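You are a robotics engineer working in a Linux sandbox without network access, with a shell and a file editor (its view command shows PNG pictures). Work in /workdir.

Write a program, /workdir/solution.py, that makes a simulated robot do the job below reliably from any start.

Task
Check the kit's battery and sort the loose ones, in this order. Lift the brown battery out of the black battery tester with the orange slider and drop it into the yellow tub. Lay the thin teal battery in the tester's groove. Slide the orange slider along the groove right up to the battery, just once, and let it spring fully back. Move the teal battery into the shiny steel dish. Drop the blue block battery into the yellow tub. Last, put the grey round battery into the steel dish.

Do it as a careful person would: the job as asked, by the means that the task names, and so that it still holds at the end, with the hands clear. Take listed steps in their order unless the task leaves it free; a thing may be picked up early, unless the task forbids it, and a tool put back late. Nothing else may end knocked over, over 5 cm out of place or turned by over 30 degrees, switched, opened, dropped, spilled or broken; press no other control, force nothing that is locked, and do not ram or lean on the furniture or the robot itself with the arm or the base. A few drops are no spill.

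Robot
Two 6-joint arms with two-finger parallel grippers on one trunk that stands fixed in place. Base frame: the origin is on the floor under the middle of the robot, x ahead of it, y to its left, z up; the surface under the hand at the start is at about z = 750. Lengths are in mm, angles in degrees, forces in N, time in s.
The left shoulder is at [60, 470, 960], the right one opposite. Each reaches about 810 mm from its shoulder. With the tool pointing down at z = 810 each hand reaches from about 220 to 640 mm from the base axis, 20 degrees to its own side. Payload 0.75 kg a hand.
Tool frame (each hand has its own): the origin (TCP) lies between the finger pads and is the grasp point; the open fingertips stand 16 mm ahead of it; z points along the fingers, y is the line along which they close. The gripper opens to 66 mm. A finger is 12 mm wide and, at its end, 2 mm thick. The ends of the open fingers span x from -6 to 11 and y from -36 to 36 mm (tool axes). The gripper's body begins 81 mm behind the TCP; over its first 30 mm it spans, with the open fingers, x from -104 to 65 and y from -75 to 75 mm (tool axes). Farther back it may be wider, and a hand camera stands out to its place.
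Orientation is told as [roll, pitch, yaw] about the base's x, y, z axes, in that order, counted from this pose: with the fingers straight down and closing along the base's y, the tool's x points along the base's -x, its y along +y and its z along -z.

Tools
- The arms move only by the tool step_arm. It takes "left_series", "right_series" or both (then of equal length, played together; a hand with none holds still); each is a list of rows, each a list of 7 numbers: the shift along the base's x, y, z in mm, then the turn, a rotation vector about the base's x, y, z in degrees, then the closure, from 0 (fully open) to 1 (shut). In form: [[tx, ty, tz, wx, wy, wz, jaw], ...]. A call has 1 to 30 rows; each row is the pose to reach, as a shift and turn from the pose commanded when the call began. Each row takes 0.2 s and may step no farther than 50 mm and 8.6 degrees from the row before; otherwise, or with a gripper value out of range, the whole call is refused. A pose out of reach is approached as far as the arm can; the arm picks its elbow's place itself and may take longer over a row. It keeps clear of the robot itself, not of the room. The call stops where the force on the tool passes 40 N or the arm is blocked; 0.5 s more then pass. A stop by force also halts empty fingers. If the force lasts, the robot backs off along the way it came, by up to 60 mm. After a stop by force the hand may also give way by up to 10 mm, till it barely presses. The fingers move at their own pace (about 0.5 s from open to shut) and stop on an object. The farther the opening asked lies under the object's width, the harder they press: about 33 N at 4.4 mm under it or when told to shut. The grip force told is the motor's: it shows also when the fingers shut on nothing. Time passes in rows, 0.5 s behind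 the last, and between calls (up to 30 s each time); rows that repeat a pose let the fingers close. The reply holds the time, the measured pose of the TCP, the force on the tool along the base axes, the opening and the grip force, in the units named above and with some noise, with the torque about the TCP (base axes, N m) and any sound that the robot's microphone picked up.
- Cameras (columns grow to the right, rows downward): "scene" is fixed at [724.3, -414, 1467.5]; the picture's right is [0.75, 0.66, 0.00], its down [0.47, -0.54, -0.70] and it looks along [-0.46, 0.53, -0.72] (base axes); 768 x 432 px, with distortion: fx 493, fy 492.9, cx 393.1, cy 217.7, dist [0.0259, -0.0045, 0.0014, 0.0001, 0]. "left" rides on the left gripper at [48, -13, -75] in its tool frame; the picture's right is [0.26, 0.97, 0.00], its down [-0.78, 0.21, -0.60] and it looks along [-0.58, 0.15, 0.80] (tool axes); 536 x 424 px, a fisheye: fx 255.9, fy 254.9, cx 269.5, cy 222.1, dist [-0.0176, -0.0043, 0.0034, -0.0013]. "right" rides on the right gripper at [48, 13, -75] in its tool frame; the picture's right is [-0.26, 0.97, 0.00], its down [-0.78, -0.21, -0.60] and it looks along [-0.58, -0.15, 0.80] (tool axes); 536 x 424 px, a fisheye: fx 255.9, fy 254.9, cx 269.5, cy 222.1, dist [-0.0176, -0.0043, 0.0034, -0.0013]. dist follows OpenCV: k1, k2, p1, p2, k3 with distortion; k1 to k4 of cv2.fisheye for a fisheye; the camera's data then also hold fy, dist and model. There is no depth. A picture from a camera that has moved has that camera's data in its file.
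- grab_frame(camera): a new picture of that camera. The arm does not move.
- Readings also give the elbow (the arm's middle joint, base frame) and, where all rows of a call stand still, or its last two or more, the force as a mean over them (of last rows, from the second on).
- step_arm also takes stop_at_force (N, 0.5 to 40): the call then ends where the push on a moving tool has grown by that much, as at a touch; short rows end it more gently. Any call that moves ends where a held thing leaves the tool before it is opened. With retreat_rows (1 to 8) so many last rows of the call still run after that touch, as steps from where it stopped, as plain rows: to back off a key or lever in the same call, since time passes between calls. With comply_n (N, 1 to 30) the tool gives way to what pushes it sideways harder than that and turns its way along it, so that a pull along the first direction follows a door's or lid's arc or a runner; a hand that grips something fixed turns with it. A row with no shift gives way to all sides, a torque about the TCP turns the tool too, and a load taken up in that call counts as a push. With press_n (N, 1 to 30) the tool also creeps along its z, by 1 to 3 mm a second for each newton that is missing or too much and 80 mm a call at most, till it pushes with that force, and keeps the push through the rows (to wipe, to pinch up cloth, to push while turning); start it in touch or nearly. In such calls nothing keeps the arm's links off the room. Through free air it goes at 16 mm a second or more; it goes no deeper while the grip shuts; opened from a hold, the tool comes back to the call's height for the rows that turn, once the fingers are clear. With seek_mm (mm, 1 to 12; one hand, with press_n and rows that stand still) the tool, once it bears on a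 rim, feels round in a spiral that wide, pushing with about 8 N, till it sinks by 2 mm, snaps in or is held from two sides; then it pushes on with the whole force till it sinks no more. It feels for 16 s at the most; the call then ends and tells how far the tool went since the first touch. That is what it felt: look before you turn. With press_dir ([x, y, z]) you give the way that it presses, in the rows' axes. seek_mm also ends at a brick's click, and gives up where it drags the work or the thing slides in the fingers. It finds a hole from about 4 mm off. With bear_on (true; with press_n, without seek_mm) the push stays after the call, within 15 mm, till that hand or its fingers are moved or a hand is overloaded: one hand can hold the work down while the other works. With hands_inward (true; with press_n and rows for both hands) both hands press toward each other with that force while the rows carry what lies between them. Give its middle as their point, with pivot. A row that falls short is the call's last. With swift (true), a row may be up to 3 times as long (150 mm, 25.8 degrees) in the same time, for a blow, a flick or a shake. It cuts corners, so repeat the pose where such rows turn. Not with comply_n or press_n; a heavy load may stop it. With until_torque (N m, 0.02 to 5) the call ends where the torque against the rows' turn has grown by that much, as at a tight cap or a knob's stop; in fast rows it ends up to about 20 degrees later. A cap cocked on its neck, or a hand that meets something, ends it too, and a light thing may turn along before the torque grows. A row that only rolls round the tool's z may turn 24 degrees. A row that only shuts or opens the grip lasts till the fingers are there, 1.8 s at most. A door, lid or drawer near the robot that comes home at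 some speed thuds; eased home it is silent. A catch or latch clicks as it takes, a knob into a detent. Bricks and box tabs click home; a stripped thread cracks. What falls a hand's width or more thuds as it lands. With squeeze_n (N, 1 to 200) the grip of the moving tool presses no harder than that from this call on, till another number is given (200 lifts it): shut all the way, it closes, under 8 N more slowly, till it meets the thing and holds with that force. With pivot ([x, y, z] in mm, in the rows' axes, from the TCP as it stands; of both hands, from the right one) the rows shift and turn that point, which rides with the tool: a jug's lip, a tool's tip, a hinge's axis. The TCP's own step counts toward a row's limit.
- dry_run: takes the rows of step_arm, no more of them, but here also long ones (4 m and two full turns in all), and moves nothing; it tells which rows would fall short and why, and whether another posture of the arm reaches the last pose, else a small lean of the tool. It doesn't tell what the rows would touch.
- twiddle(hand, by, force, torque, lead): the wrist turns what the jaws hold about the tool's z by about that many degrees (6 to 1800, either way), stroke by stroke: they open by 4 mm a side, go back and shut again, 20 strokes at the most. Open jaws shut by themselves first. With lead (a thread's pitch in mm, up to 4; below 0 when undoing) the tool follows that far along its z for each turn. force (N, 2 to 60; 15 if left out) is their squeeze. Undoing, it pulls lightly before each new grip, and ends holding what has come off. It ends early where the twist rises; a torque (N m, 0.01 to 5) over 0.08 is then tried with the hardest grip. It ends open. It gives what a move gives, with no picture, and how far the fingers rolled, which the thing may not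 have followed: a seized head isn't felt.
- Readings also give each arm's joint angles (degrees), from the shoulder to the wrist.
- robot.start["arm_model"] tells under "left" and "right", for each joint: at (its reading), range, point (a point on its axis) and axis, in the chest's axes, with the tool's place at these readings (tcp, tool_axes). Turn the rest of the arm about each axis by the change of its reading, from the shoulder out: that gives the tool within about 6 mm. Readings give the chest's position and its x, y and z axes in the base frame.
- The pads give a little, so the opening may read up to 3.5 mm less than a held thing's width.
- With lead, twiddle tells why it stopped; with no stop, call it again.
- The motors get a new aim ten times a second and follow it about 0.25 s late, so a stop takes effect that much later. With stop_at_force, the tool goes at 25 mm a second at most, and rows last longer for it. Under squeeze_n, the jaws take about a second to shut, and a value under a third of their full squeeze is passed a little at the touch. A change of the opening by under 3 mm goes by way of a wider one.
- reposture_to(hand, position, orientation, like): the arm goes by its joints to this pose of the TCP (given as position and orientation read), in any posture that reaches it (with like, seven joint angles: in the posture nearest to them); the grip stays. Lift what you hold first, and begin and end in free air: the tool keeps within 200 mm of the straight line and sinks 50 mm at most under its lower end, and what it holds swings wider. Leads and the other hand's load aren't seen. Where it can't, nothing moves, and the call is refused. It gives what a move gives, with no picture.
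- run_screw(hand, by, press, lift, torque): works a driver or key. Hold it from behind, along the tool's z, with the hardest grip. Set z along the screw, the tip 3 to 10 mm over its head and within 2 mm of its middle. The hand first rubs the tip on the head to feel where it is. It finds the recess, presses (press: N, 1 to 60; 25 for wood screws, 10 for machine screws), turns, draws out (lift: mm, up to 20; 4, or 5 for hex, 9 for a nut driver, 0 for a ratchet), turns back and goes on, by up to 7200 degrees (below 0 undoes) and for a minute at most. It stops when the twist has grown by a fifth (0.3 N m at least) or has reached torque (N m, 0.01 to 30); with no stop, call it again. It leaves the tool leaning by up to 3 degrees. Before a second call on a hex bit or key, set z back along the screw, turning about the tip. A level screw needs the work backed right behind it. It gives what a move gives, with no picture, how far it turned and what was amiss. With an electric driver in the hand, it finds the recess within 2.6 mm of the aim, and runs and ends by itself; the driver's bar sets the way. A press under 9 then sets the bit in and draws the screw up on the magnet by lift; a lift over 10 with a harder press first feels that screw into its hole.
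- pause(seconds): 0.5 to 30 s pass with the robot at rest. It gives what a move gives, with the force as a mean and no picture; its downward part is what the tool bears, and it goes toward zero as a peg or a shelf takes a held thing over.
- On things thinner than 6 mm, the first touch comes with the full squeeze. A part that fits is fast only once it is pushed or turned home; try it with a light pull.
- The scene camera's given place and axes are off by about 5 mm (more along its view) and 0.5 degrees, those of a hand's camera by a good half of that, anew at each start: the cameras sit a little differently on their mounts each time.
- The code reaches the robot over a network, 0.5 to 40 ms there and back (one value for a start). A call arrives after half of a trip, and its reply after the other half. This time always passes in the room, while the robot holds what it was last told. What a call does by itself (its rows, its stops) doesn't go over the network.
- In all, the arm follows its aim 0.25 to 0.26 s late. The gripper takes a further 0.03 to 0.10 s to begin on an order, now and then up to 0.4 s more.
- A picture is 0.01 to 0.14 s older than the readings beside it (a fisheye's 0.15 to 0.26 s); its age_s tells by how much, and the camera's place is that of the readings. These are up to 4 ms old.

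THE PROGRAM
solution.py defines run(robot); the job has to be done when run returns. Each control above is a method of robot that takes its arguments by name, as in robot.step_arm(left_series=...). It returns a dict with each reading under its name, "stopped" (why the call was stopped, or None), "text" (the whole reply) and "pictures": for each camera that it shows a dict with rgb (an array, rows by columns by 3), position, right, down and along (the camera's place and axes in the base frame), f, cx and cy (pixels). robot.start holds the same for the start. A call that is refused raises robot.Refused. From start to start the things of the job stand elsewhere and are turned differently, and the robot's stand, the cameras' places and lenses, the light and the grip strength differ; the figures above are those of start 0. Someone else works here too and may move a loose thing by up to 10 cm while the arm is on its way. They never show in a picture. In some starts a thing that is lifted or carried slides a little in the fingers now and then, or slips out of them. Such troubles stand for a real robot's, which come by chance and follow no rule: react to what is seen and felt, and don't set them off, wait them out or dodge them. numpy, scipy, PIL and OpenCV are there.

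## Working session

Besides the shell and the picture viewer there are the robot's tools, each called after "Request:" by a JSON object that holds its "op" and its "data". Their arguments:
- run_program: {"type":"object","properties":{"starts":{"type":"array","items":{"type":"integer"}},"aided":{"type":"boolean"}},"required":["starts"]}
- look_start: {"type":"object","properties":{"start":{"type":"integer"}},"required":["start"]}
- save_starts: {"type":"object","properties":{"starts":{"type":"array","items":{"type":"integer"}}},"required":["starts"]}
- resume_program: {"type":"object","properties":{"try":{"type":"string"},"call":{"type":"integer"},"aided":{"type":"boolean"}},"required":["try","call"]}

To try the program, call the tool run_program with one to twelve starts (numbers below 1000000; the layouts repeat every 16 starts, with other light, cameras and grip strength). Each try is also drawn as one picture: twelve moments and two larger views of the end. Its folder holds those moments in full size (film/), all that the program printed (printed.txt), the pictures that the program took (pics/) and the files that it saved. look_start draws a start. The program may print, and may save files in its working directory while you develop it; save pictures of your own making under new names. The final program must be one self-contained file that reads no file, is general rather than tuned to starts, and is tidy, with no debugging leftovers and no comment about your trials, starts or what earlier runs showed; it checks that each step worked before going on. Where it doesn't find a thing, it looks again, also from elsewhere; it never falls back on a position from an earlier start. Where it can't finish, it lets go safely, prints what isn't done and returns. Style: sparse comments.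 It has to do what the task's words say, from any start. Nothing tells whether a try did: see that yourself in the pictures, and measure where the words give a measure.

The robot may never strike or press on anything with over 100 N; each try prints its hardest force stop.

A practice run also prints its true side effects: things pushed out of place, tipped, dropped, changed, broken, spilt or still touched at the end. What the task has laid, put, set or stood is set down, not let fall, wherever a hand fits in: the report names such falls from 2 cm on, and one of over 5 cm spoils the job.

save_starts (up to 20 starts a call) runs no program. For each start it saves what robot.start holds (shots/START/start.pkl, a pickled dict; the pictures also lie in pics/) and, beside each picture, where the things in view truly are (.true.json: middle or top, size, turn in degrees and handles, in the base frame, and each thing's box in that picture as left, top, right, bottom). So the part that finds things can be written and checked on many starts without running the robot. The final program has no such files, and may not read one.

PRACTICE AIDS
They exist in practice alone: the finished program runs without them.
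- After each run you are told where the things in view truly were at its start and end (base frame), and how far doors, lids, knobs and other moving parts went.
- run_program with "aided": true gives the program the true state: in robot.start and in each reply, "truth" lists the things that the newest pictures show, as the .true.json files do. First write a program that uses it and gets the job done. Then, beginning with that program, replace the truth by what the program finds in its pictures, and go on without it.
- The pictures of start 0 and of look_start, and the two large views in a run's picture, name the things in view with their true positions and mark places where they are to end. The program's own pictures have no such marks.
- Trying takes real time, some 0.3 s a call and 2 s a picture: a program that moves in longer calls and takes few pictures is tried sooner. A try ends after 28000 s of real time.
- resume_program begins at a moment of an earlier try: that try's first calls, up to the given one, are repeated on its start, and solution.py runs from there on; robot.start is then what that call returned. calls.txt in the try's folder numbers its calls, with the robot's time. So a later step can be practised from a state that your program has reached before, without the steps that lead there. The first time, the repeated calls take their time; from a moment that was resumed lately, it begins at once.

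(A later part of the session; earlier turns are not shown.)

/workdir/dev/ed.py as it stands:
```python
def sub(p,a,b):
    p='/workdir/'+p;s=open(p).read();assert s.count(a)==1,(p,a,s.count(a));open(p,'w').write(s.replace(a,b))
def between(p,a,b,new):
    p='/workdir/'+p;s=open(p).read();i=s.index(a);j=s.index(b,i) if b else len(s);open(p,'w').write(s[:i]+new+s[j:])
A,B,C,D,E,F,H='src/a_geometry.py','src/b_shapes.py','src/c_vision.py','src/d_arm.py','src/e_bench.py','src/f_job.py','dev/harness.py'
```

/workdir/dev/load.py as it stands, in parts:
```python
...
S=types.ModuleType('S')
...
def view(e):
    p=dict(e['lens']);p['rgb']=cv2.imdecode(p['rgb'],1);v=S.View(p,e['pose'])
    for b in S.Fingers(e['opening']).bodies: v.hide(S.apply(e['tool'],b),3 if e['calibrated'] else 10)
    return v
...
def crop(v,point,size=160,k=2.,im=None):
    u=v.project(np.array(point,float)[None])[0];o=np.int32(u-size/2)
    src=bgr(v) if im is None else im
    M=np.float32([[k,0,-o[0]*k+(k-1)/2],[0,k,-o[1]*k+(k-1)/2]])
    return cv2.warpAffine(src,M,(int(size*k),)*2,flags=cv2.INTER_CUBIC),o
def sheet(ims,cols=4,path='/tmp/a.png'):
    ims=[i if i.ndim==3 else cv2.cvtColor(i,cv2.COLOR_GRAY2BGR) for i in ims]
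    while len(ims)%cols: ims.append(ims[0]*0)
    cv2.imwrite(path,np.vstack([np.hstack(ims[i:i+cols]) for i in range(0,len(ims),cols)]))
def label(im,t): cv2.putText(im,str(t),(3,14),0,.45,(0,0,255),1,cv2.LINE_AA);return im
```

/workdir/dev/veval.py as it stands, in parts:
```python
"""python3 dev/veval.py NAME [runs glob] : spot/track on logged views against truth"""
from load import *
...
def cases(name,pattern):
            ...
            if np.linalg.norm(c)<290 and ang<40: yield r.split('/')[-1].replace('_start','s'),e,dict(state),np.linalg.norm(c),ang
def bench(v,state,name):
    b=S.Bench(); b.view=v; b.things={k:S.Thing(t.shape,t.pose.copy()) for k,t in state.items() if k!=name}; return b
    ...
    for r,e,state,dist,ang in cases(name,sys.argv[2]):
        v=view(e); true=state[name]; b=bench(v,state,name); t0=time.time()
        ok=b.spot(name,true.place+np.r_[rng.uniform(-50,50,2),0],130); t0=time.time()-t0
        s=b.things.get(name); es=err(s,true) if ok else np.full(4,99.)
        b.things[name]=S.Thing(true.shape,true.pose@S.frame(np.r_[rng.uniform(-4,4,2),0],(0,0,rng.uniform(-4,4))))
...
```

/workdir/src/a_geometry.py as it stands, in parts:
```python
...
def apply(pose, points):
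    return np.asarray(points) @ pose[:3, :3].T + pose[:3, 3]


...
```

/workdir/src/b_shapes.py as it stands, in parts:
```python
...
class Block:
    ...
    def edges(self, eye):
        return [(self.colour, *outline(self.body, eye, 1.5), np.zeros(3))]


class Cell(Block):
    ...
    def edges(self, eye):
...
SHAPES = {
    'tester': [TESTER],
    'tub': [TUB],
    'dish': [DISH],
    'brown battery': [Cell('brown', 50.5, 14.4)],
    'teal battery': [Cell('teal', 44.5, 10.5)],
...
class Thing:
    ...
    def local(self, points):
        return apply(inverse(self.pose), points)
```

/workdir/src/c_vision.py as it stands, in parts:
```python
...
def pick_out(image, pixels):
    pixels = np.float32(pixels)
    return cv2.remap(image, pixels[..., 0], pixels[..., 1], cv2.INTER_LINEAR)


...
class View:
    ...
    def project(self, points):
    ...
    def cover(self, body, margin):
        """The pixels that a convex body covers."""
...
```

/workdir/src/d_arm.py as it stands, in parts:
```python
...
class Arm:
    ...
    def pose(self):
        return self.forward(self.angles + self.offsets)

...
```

View /tmp/a.png

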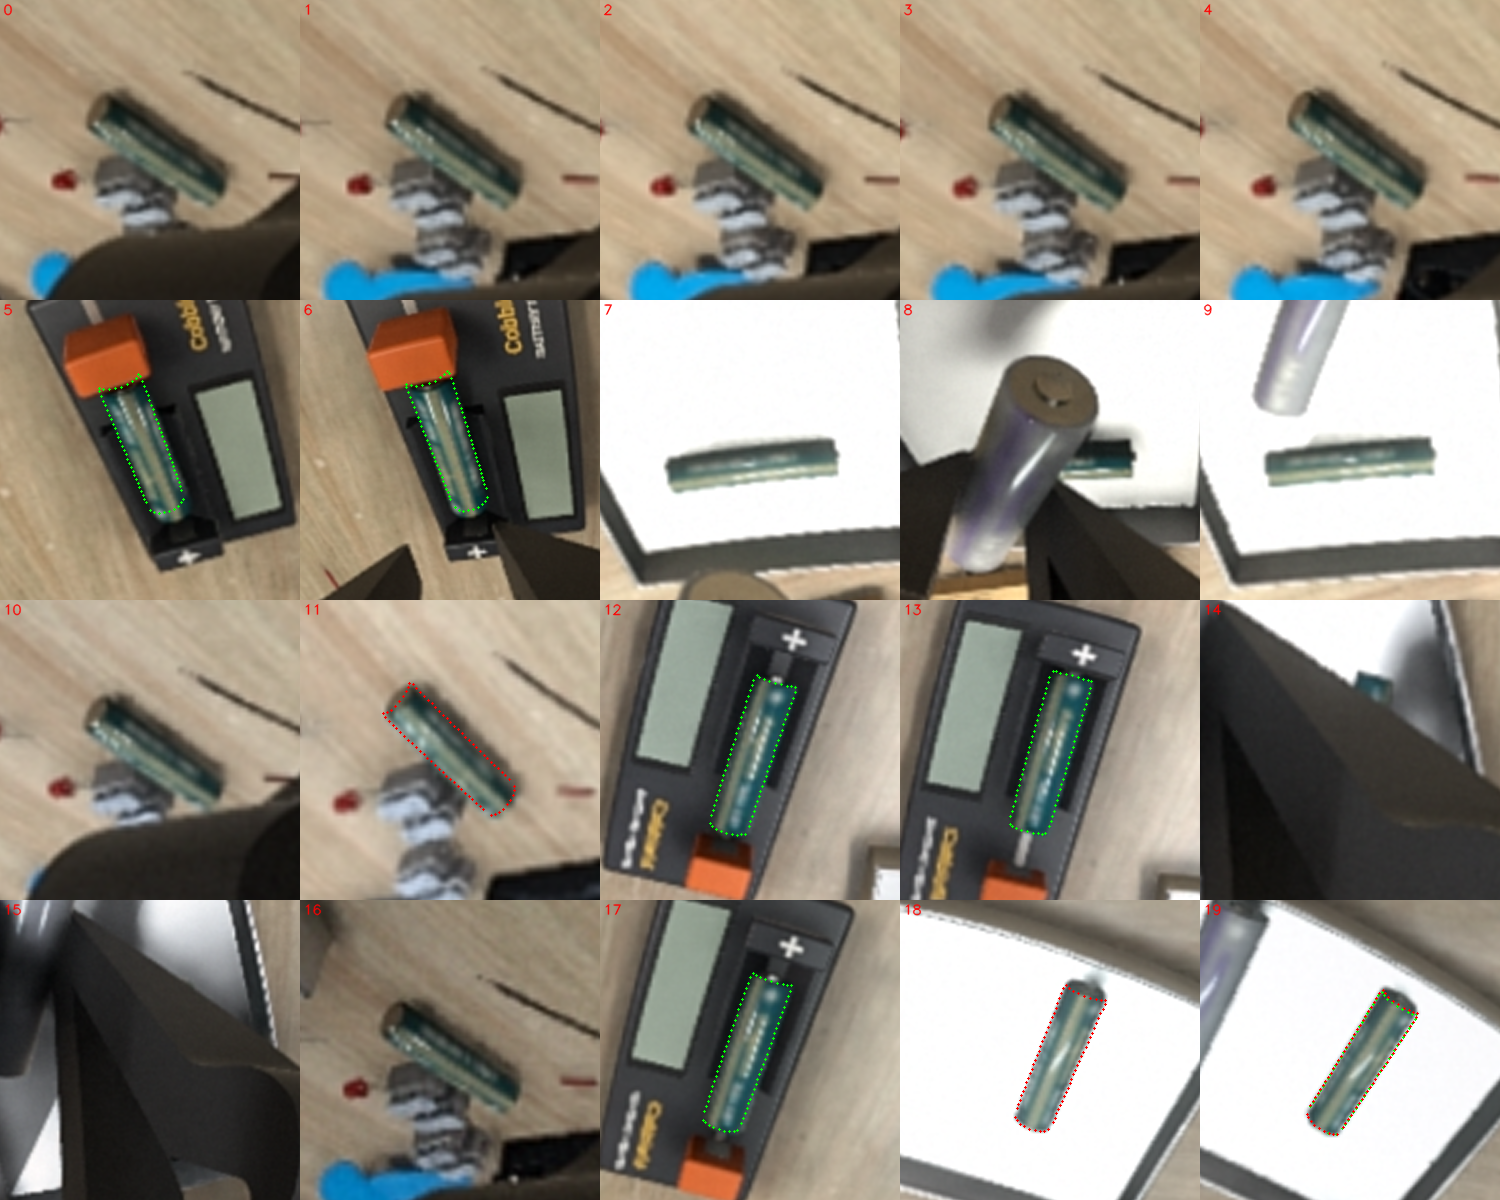

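```bash
cd /workdir/dev && (python3 veval.py grey '009*,011*,012*' 20 | cut -c1-110; cp /tmp/a.png /tmp/b.png) ; for n in block dish tub tester; do echo $n; python3 veval.py $n '009*,011*,012*' 0; done
```

```text
0 009s0 188 d255 a31 spot [0.5 5.3 0.7 1.7] 0.58 track [1.1 5.6 0.4 1.2]
1 009s0 192 d231 a37 spot [99. 99. 99. 99.] 0.00 track [99. 99. 99. 99.]
2 009s0 197 d271 a30 spot [99. 99. 99. 99.] 0.00 track [99. 99. 99. 99.]
3 009s0 232 d168 a39 spot [99. 99. 99. 99.] 0.00 track [99. 99. 99. 99.]
4 011s1 149 d156 a27 spot [99. 99. 99. 99.] 0.00 track [99. 99. 99. 99.]
5 011s1 171 d197 a11 spot [99. 99. 99. 99.] 0.00 track [99. 99. 99. 99.]
6 011s2 149 d190 a32 spot [0.8 1.7 0.3 2.3] 0.37 track [99. 99. 99. 99.]
7 011s2 153 d127 a18 spot [0.5 1.4 0.2 1.7] 0.29 track [99. 99. 99. 99.]
8 011s2 172 d191 a31 spot [99. 99. 99. 99.] 0.00 track [99. 99. 99. 99.]
9 011s3 138 d277 a14 spot [  5.  146.2  -0.2 -40.6] 0.42 track [99. 99. 99. 99.]
10 011s3 183 d181 a36 spot [99. 99. 99. 99.] 0.00 track [99. 99. 99. 99.]
11 012s4 105 d281 a17 spot [99. 99. 99. 99.] 0.00 track [99. 99. 99. 99.]
12 012s4 156 d209 a35 spot [99. 99. 99. 99.] 0.00 track [99. 99. 99. 99.]
13 012s4 198 d196 a22 spot [-1.1 -0.1 -2.  -0.6] 0.44 track [99. 99. 99. 99.]
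14 012s4 223 d181 a32 spot [-0.1  0.8 -2.3 -0.4] 0.35 track [99. 99. 99. 99.]
15 012s5 38 d260 a12 spot [ 0.3 -4.1 -0.3  2.1] 0.40 track [ 0.5 -4.5 -0.7  1.8]
16 012s5 42 d241 a9 spot [99. 99. 99. 99.] 0.00 track [ 0.3 -2.5 -0.9  3.2]
17 012s5 45 d239 a9 spot [99. 99. 99. 99.] 0.00 track [-0.1 -2.6 -0.5 -0. ]
18 012s5 51 d264 a10 spot [99. 99. 99. 99.] 0.00 track [99. 99. 99. 99.]
19 012s5 107 d259 a13 spot [ 0.8 -4.4 -1.5  0.8] 0.52 track [ 0.8 -4.5 -1.7  0.5]
spot n 61 miss 17 wrong 1 mean [-0.5 -0.3 -1.5  0.2] sd [2.  3.7 1.2 0.9] max [11.3 20.   6.1  2.3]
track n 61 miss 20 wrong 0 mean [-0.6 -0.5 -1.6  0.1] sd [2.1 3.9 1.2 1. ] max [11.2 20.   6.1  3.2]
scores [0.29, 0.37, 0.47, 0.57] time 2.09
block
spot n 62 miss 30 wrong 3 mean [-0.6  0.4 -3.5  3.3] sd [3.1 1.4 1.9 5.2] max [11.   3.8  8.8 19.9]
track n 62 miss 28 wrong 0 mean [-0.5  0.7 -2.7  2.1] sd [1.8 2.  1.4 3.2] max [4.  7.8 5.2 8.5]
scores [0.31, 0.33, 0.4, 0.49] time 1.93
dish
spot n 189 miss 83 wrong 9 mean [-1.2 -0.9 -3.5 -0.1] sd [6.7 8.2 3.  0.7] max [15.2 18.7 10.8  2.6]
track n 189 miss 75 wrong 3 mean [-0.8 -0.6 -2.9  0. ] sd [7.1 8.  2.9 0.8] max [19.  18.6 11.5  3.8]
scores [0.26, 0.31, 0.49, 0.64] time 0.36
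tub
spot n 133 miss 41 wrong 13 mean [ 1.3  0.3 -0.8  0.2] sd [1.1 1.4 1.  1. ] max [7.5 6.5 3.2 8.3]
track n 133 miss 31 wrong 0 mean [ 1.4  0.1 -0.6  0. ] sd [1.4 1.1 1.2 0.3] max [7.  4.3 3.8 1.9]
scores [0.26, 0.3, 0.59, 0.72] time 0.42
tester
spot n 180 miss 55 wrong 0 mean [-0.3  0.1  0.1  0.1] sd [1.7 0.6 0.6 0.2] max [15.6  1.9  2.7  0.9]
track n 180 miss 17 wrong 0 mean [0.  0.2 0.2 0.1] sd [2.  1.1 1.1 0.5] max [12.1 10.6 12.2  4.2]
scores [0.27, 0.41, 0.56, 0.62] time 0.54
```

View /tmp/b.png

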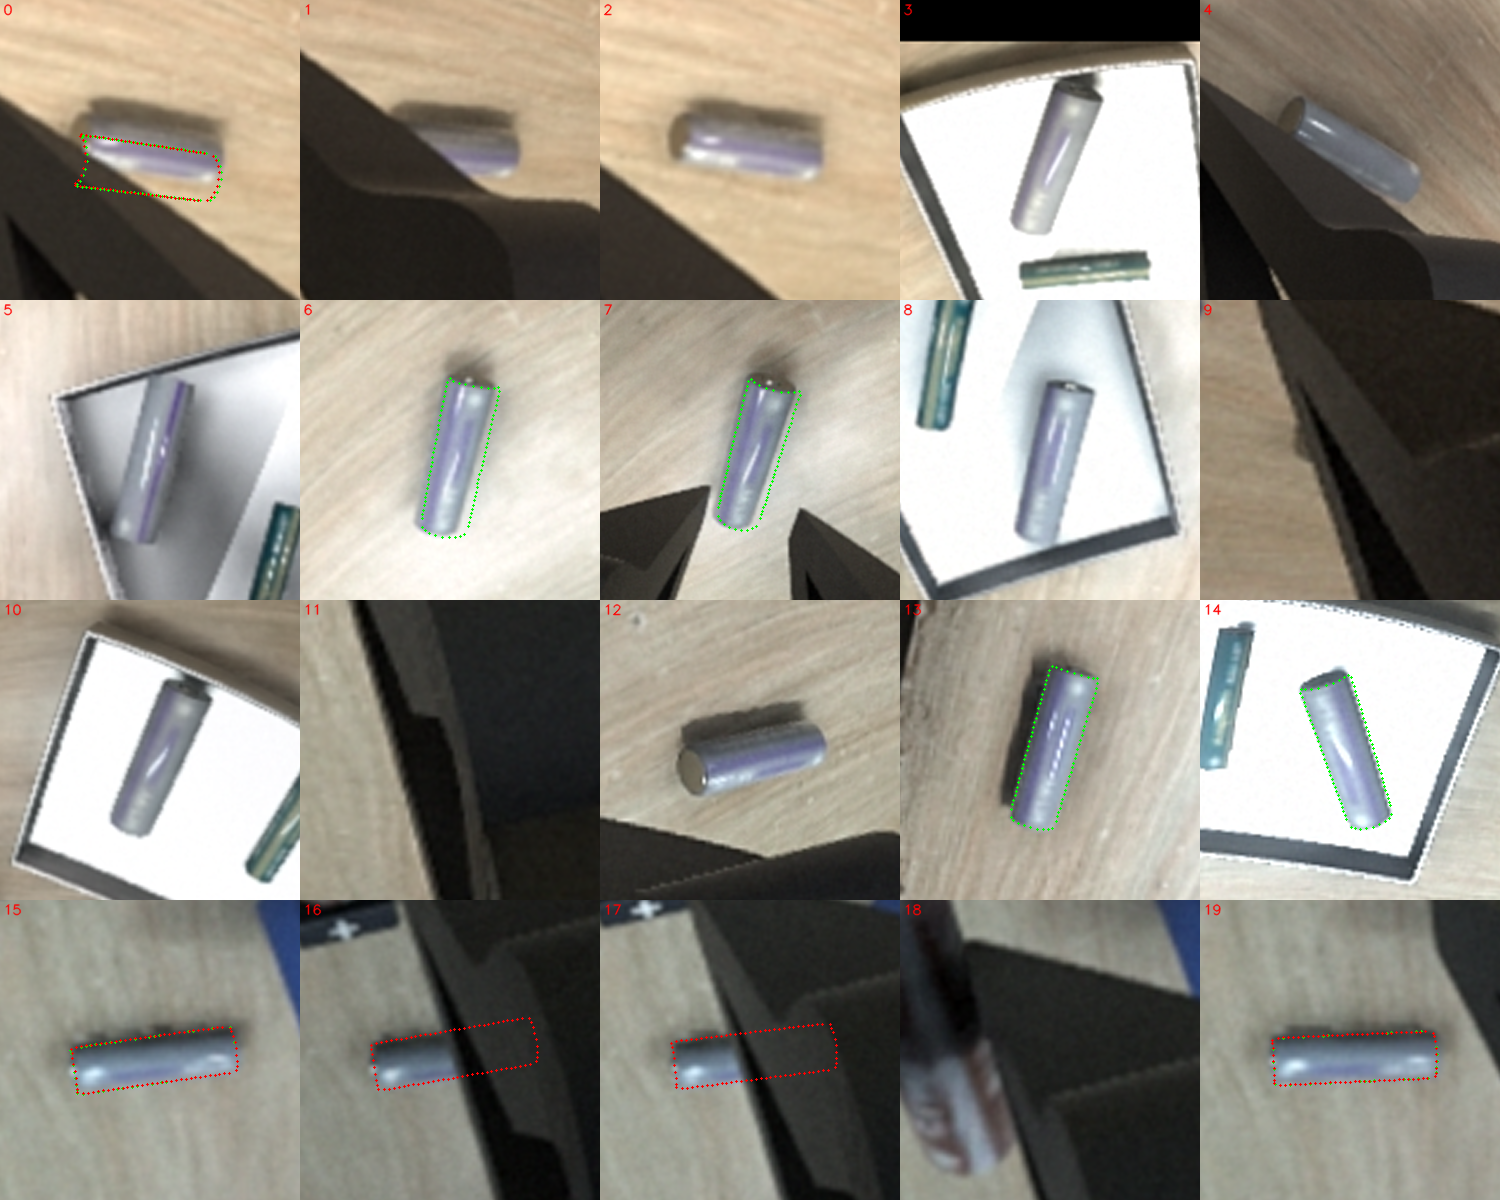

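```bash
cd /workdir/dev && python3 - <<'E'
from ed import *
sub('dev/veval.py',"""        v=view(e); true=state[name]; b""","""        v=view(e); true=state[name]
        if visible(v,true,e)<float(__import__('os').environ.get('VIS',0.8)): continue
        b""")
sub('dev/veval.py',"def bench(","""def visible(v,t,e):
    seen=v.seen.copy()
    if e['load']:
        sh=S.SHAPES[{'blue':'block'}.get(e['load'][0],e['load'][0])+' battery'][0]; seen[v.cover(S.apply(e['tool']@e['load'][1],sh.body),3)]=0
    pts=S.apply(t.pose,np.vstack([x[1] for x in t.shape.edges(t.local(v.pose[:3,3]))]))
    return S.pick_out(seen,v.project(pts)[None]).mean()
def bench(""")
E
VIS=0.6 python3 veval.py dish '009*,011*,012*' 20 | cut -c1-110
```

```text
0 009s0 30 d186 a21 spot [12.  -3.1 -2.7 -0.6] 0.70 track [12.  -3.1 -2.7 -0.6]
1 009s0 33 d270 a9 spot [12.  11.2 -9.5  0.9] 0.66 track [12.  11.2 -9.5  0.9]
2 009s0 100 d252 a22 spot [99. 99. 99. 99.] 0.00 track [ 9.1  7.7 -3.5  3.9]
3 009s0 132 d285 a13 spot [15.2 -9.5 -5.   4. ] 0.57 track [11.2  0.8  0.2  1.4]
4 009s0 134 d256 a13 spot [15.2 -5.9 -5.2  1.7] 0.75 track [15.4 -6.  -5.4  1.7]
5 009s0 177 d132 a23 spot [ 1.1  5.5 -3.2  0.3] 0.71 track [ 1.1  5.5 -3.2  0.3]
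6 009s0 225 d129 a17 spot [12.5 -1.1  1.   0. ] 0.68 track [14.7 -4.6 -2.8 -0.1]
7 009s0 232 d180 a33 spot [ 8.8 -3.4 -5.4  0.2] 0.80 track [ 8.8 -3.4 -5.4  0.2]
8 009s46 29 d186 a16 spot [-4.2 -8.7 -5.9 -0.3] 0.70 track [-4.1 -8.7 -5.9 -0.3]
9 009s46 38 d236 a19 spot [ -1.8 -12.3  -1.2   0.3] 0.58 track [ -1.8 -12.2  -1.2   0.3]
10 009s46 82 d228 a21 spot [ -1.9 -10.2  -1.3   0.5] 0.65 track [ -1.9 -10.2  -1.4   0.5]
11 011s1 51 d289 a18 spot [ -0.9 -10.5   0.3  -0.8] 0.61 track [ -1.3 -10.3   0.6  -0.7]
12 011s1 80 d236 a21 spot [-11.   -4.7  -5.9  -0.2] 0.66 track [-11.   -4.8  -6.   -0.2]
13 011s1 82 d229 a22 spot [-9.2 -8.3 -7.  -1. ] 0.72 track [-9.2 -8.3 -7.  -1. ]
14 011s1 98 d228 a21 spot [-7.7 -5.5 -6.4 -0.5] 0.67 track [-7.7 -5.5 -6.4 -0.5]
15 011s1 100 d247 a20 spot [-13.9  -6.4  -6.6  -0.2] 0.72 track [-13.9  -6.4  -6.6  -0.2]
16 011s1 112 d193 a25 spot [-5.2 -0.9 -0.7 -0.3] 0.53 track [-5.2 -0.9 -0.7 -0.3]
17 011s1 171 d200 a10 spot [ 1.9 -1.  -0.6  0.6] 0.73 track [ 5.  -1.4 -3.5 -0.1]
18 011s2 25 d185 a22 spot [-3.7 -0.5 -1.3  0.2] 0.40 track [99. 99. 99. 99.]
19 011s2 29 d260 a5 spot [-9.8 -6.4 -6.5  0.3] 0.64 track [-9.8 -6.4 -6.5  0.3]
spot n 86 miss 3 wrong 5 mean [-0.8 -1.3 -3.7  0. ] sd [7.1 7.6 3.  0.9] max [15.2 18.8 11.5  4. ]
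track n 86 miss 8 wrong 3 mean [-0.4 -1.2 -3.4  0.1] sd [7.2 7.4 2.9 0.8] max [15.4 18.6 10.8  3.9]
scores [0.28, 0.32, 0.56, 0.66] time 0.62
```

View /tmp/a.png

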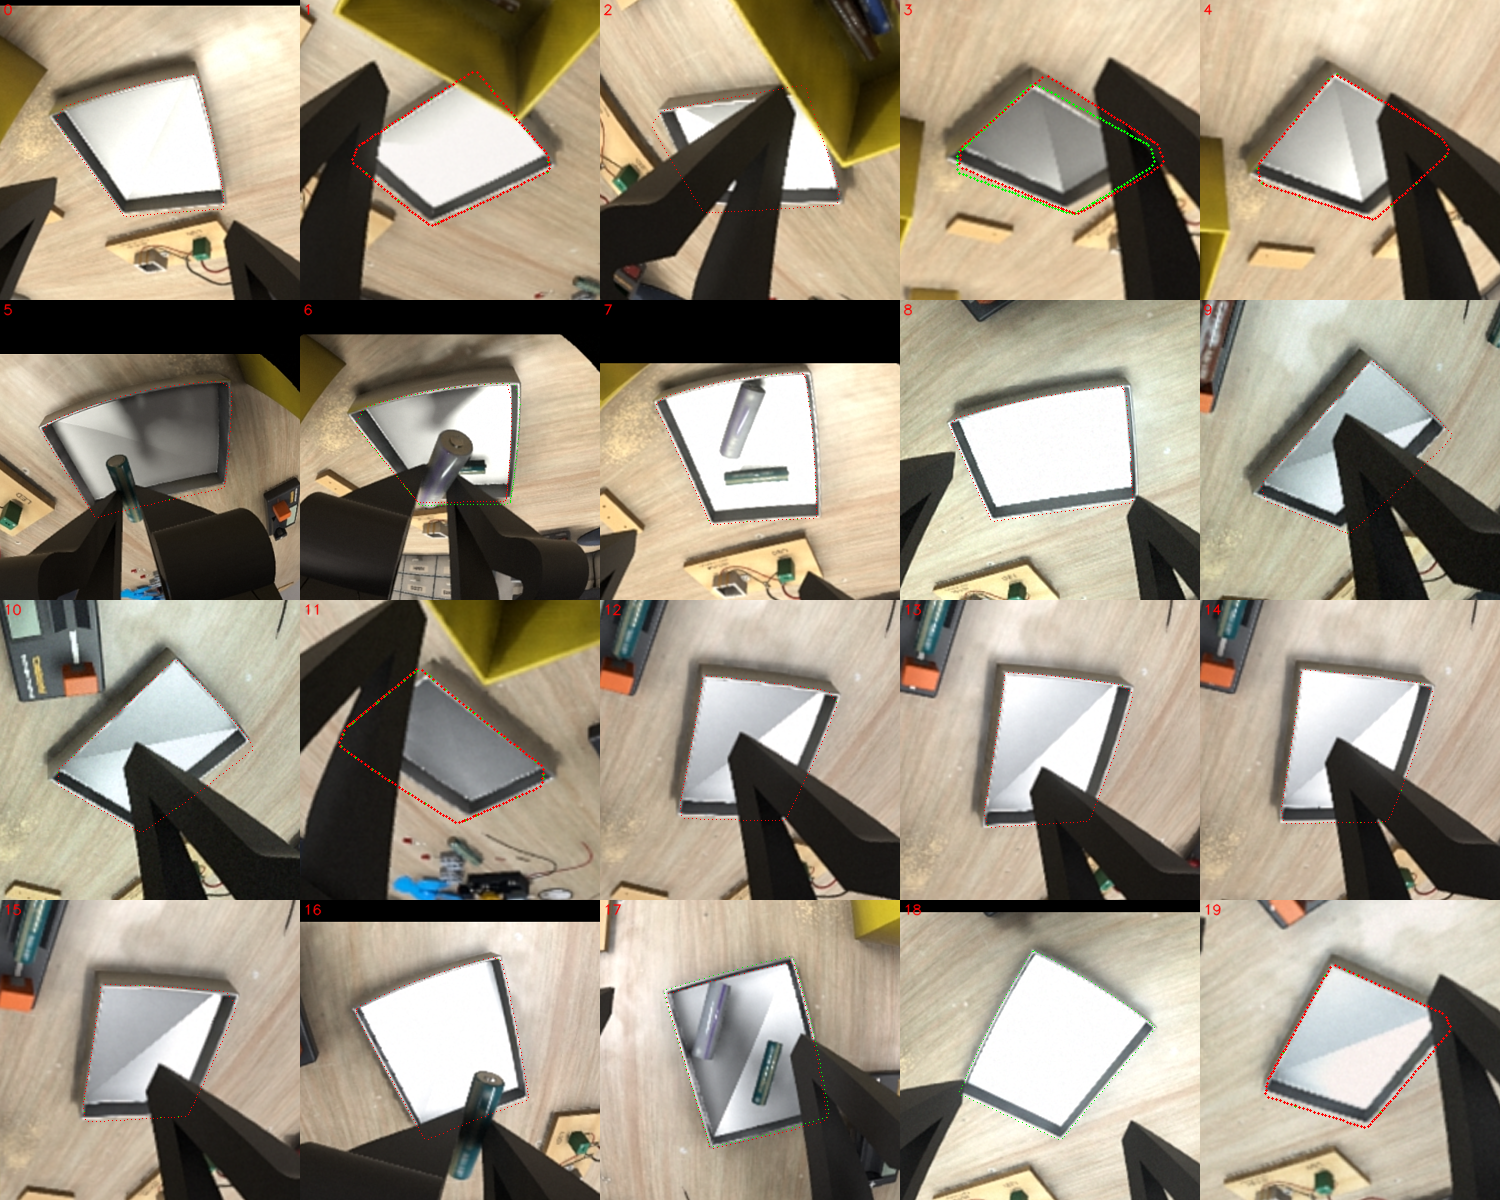

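```bash
cd /workdir/dev && python3 veval.py block '009*,011*,012*' 10 | cut -c1-110; cp /tmp/a.png /tmp/b.png; python3 - <<'E'
from veval import *
ims=[];last=None
for r,e,state,dist,ang in cases('brown battery','008*,009*,011*,012*'):
    v=view(e); t=state['brown battery']
    if r==last or visible(v,t,e)<.9 or dist>200 or not('tub' in e['things']): continue
    last=r; size=int(50*255/dist*1.8); im,o=crop(v,t.place,size,300/size); ims.append(label(cv2.resize(im,(300,300)),r))
sheet(ims[:10],5); cv2.imwrite('/tmp/a.png',np.vstack([cv2.imread('/tmp/b.png'),cv2.imread('/tmp/a.png')]))
E
```

```text
0 011s1 124 d181 a26 spot [ 1.8 -0.1 -2.6  7.5] 0.37 track [ 1.8 -0.1 -2.7  7.1]
1 011s2 128 d183 a26 spot [-0.8 -0.8 -2.9  5.2] 0.43 track [-0.8 -0.8 -2.9  5.1]
2 012s4 25 d191 a22 spot [ 0.1  0.2 -2.6 -5.3] 0.40 track [ 0.2  0.2 -2.8 -5. ]
3 012s6 24 d196 a19 spot [ 0.3  1.3 -1.9  9.2] 0.34 track [ 0.4  1.5 -2.3  8.7]
4 012s6 125 d187 a26 spot [ 0.5  1.4 -2.2  8. ] 0.41 track [ 0.6  1.5 -2.4  7.8]
spot n 25 miss 0 wrong 0 mean [ 0.2  0.6 -3.3  2.3] sd [1.6 1.1 1.  3.1] max [3.5 3.7 5.2 9.2]
track n 25 miss 0 wrong 0 mean [ 0.2  0.6 -3.2  2.3] sd [1.6 1.1 0.9 3. ] max [3.5 3.8 5.2 8.7]
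scores [0.31, 0.33, 0.41, 0.48] time 2.59
```

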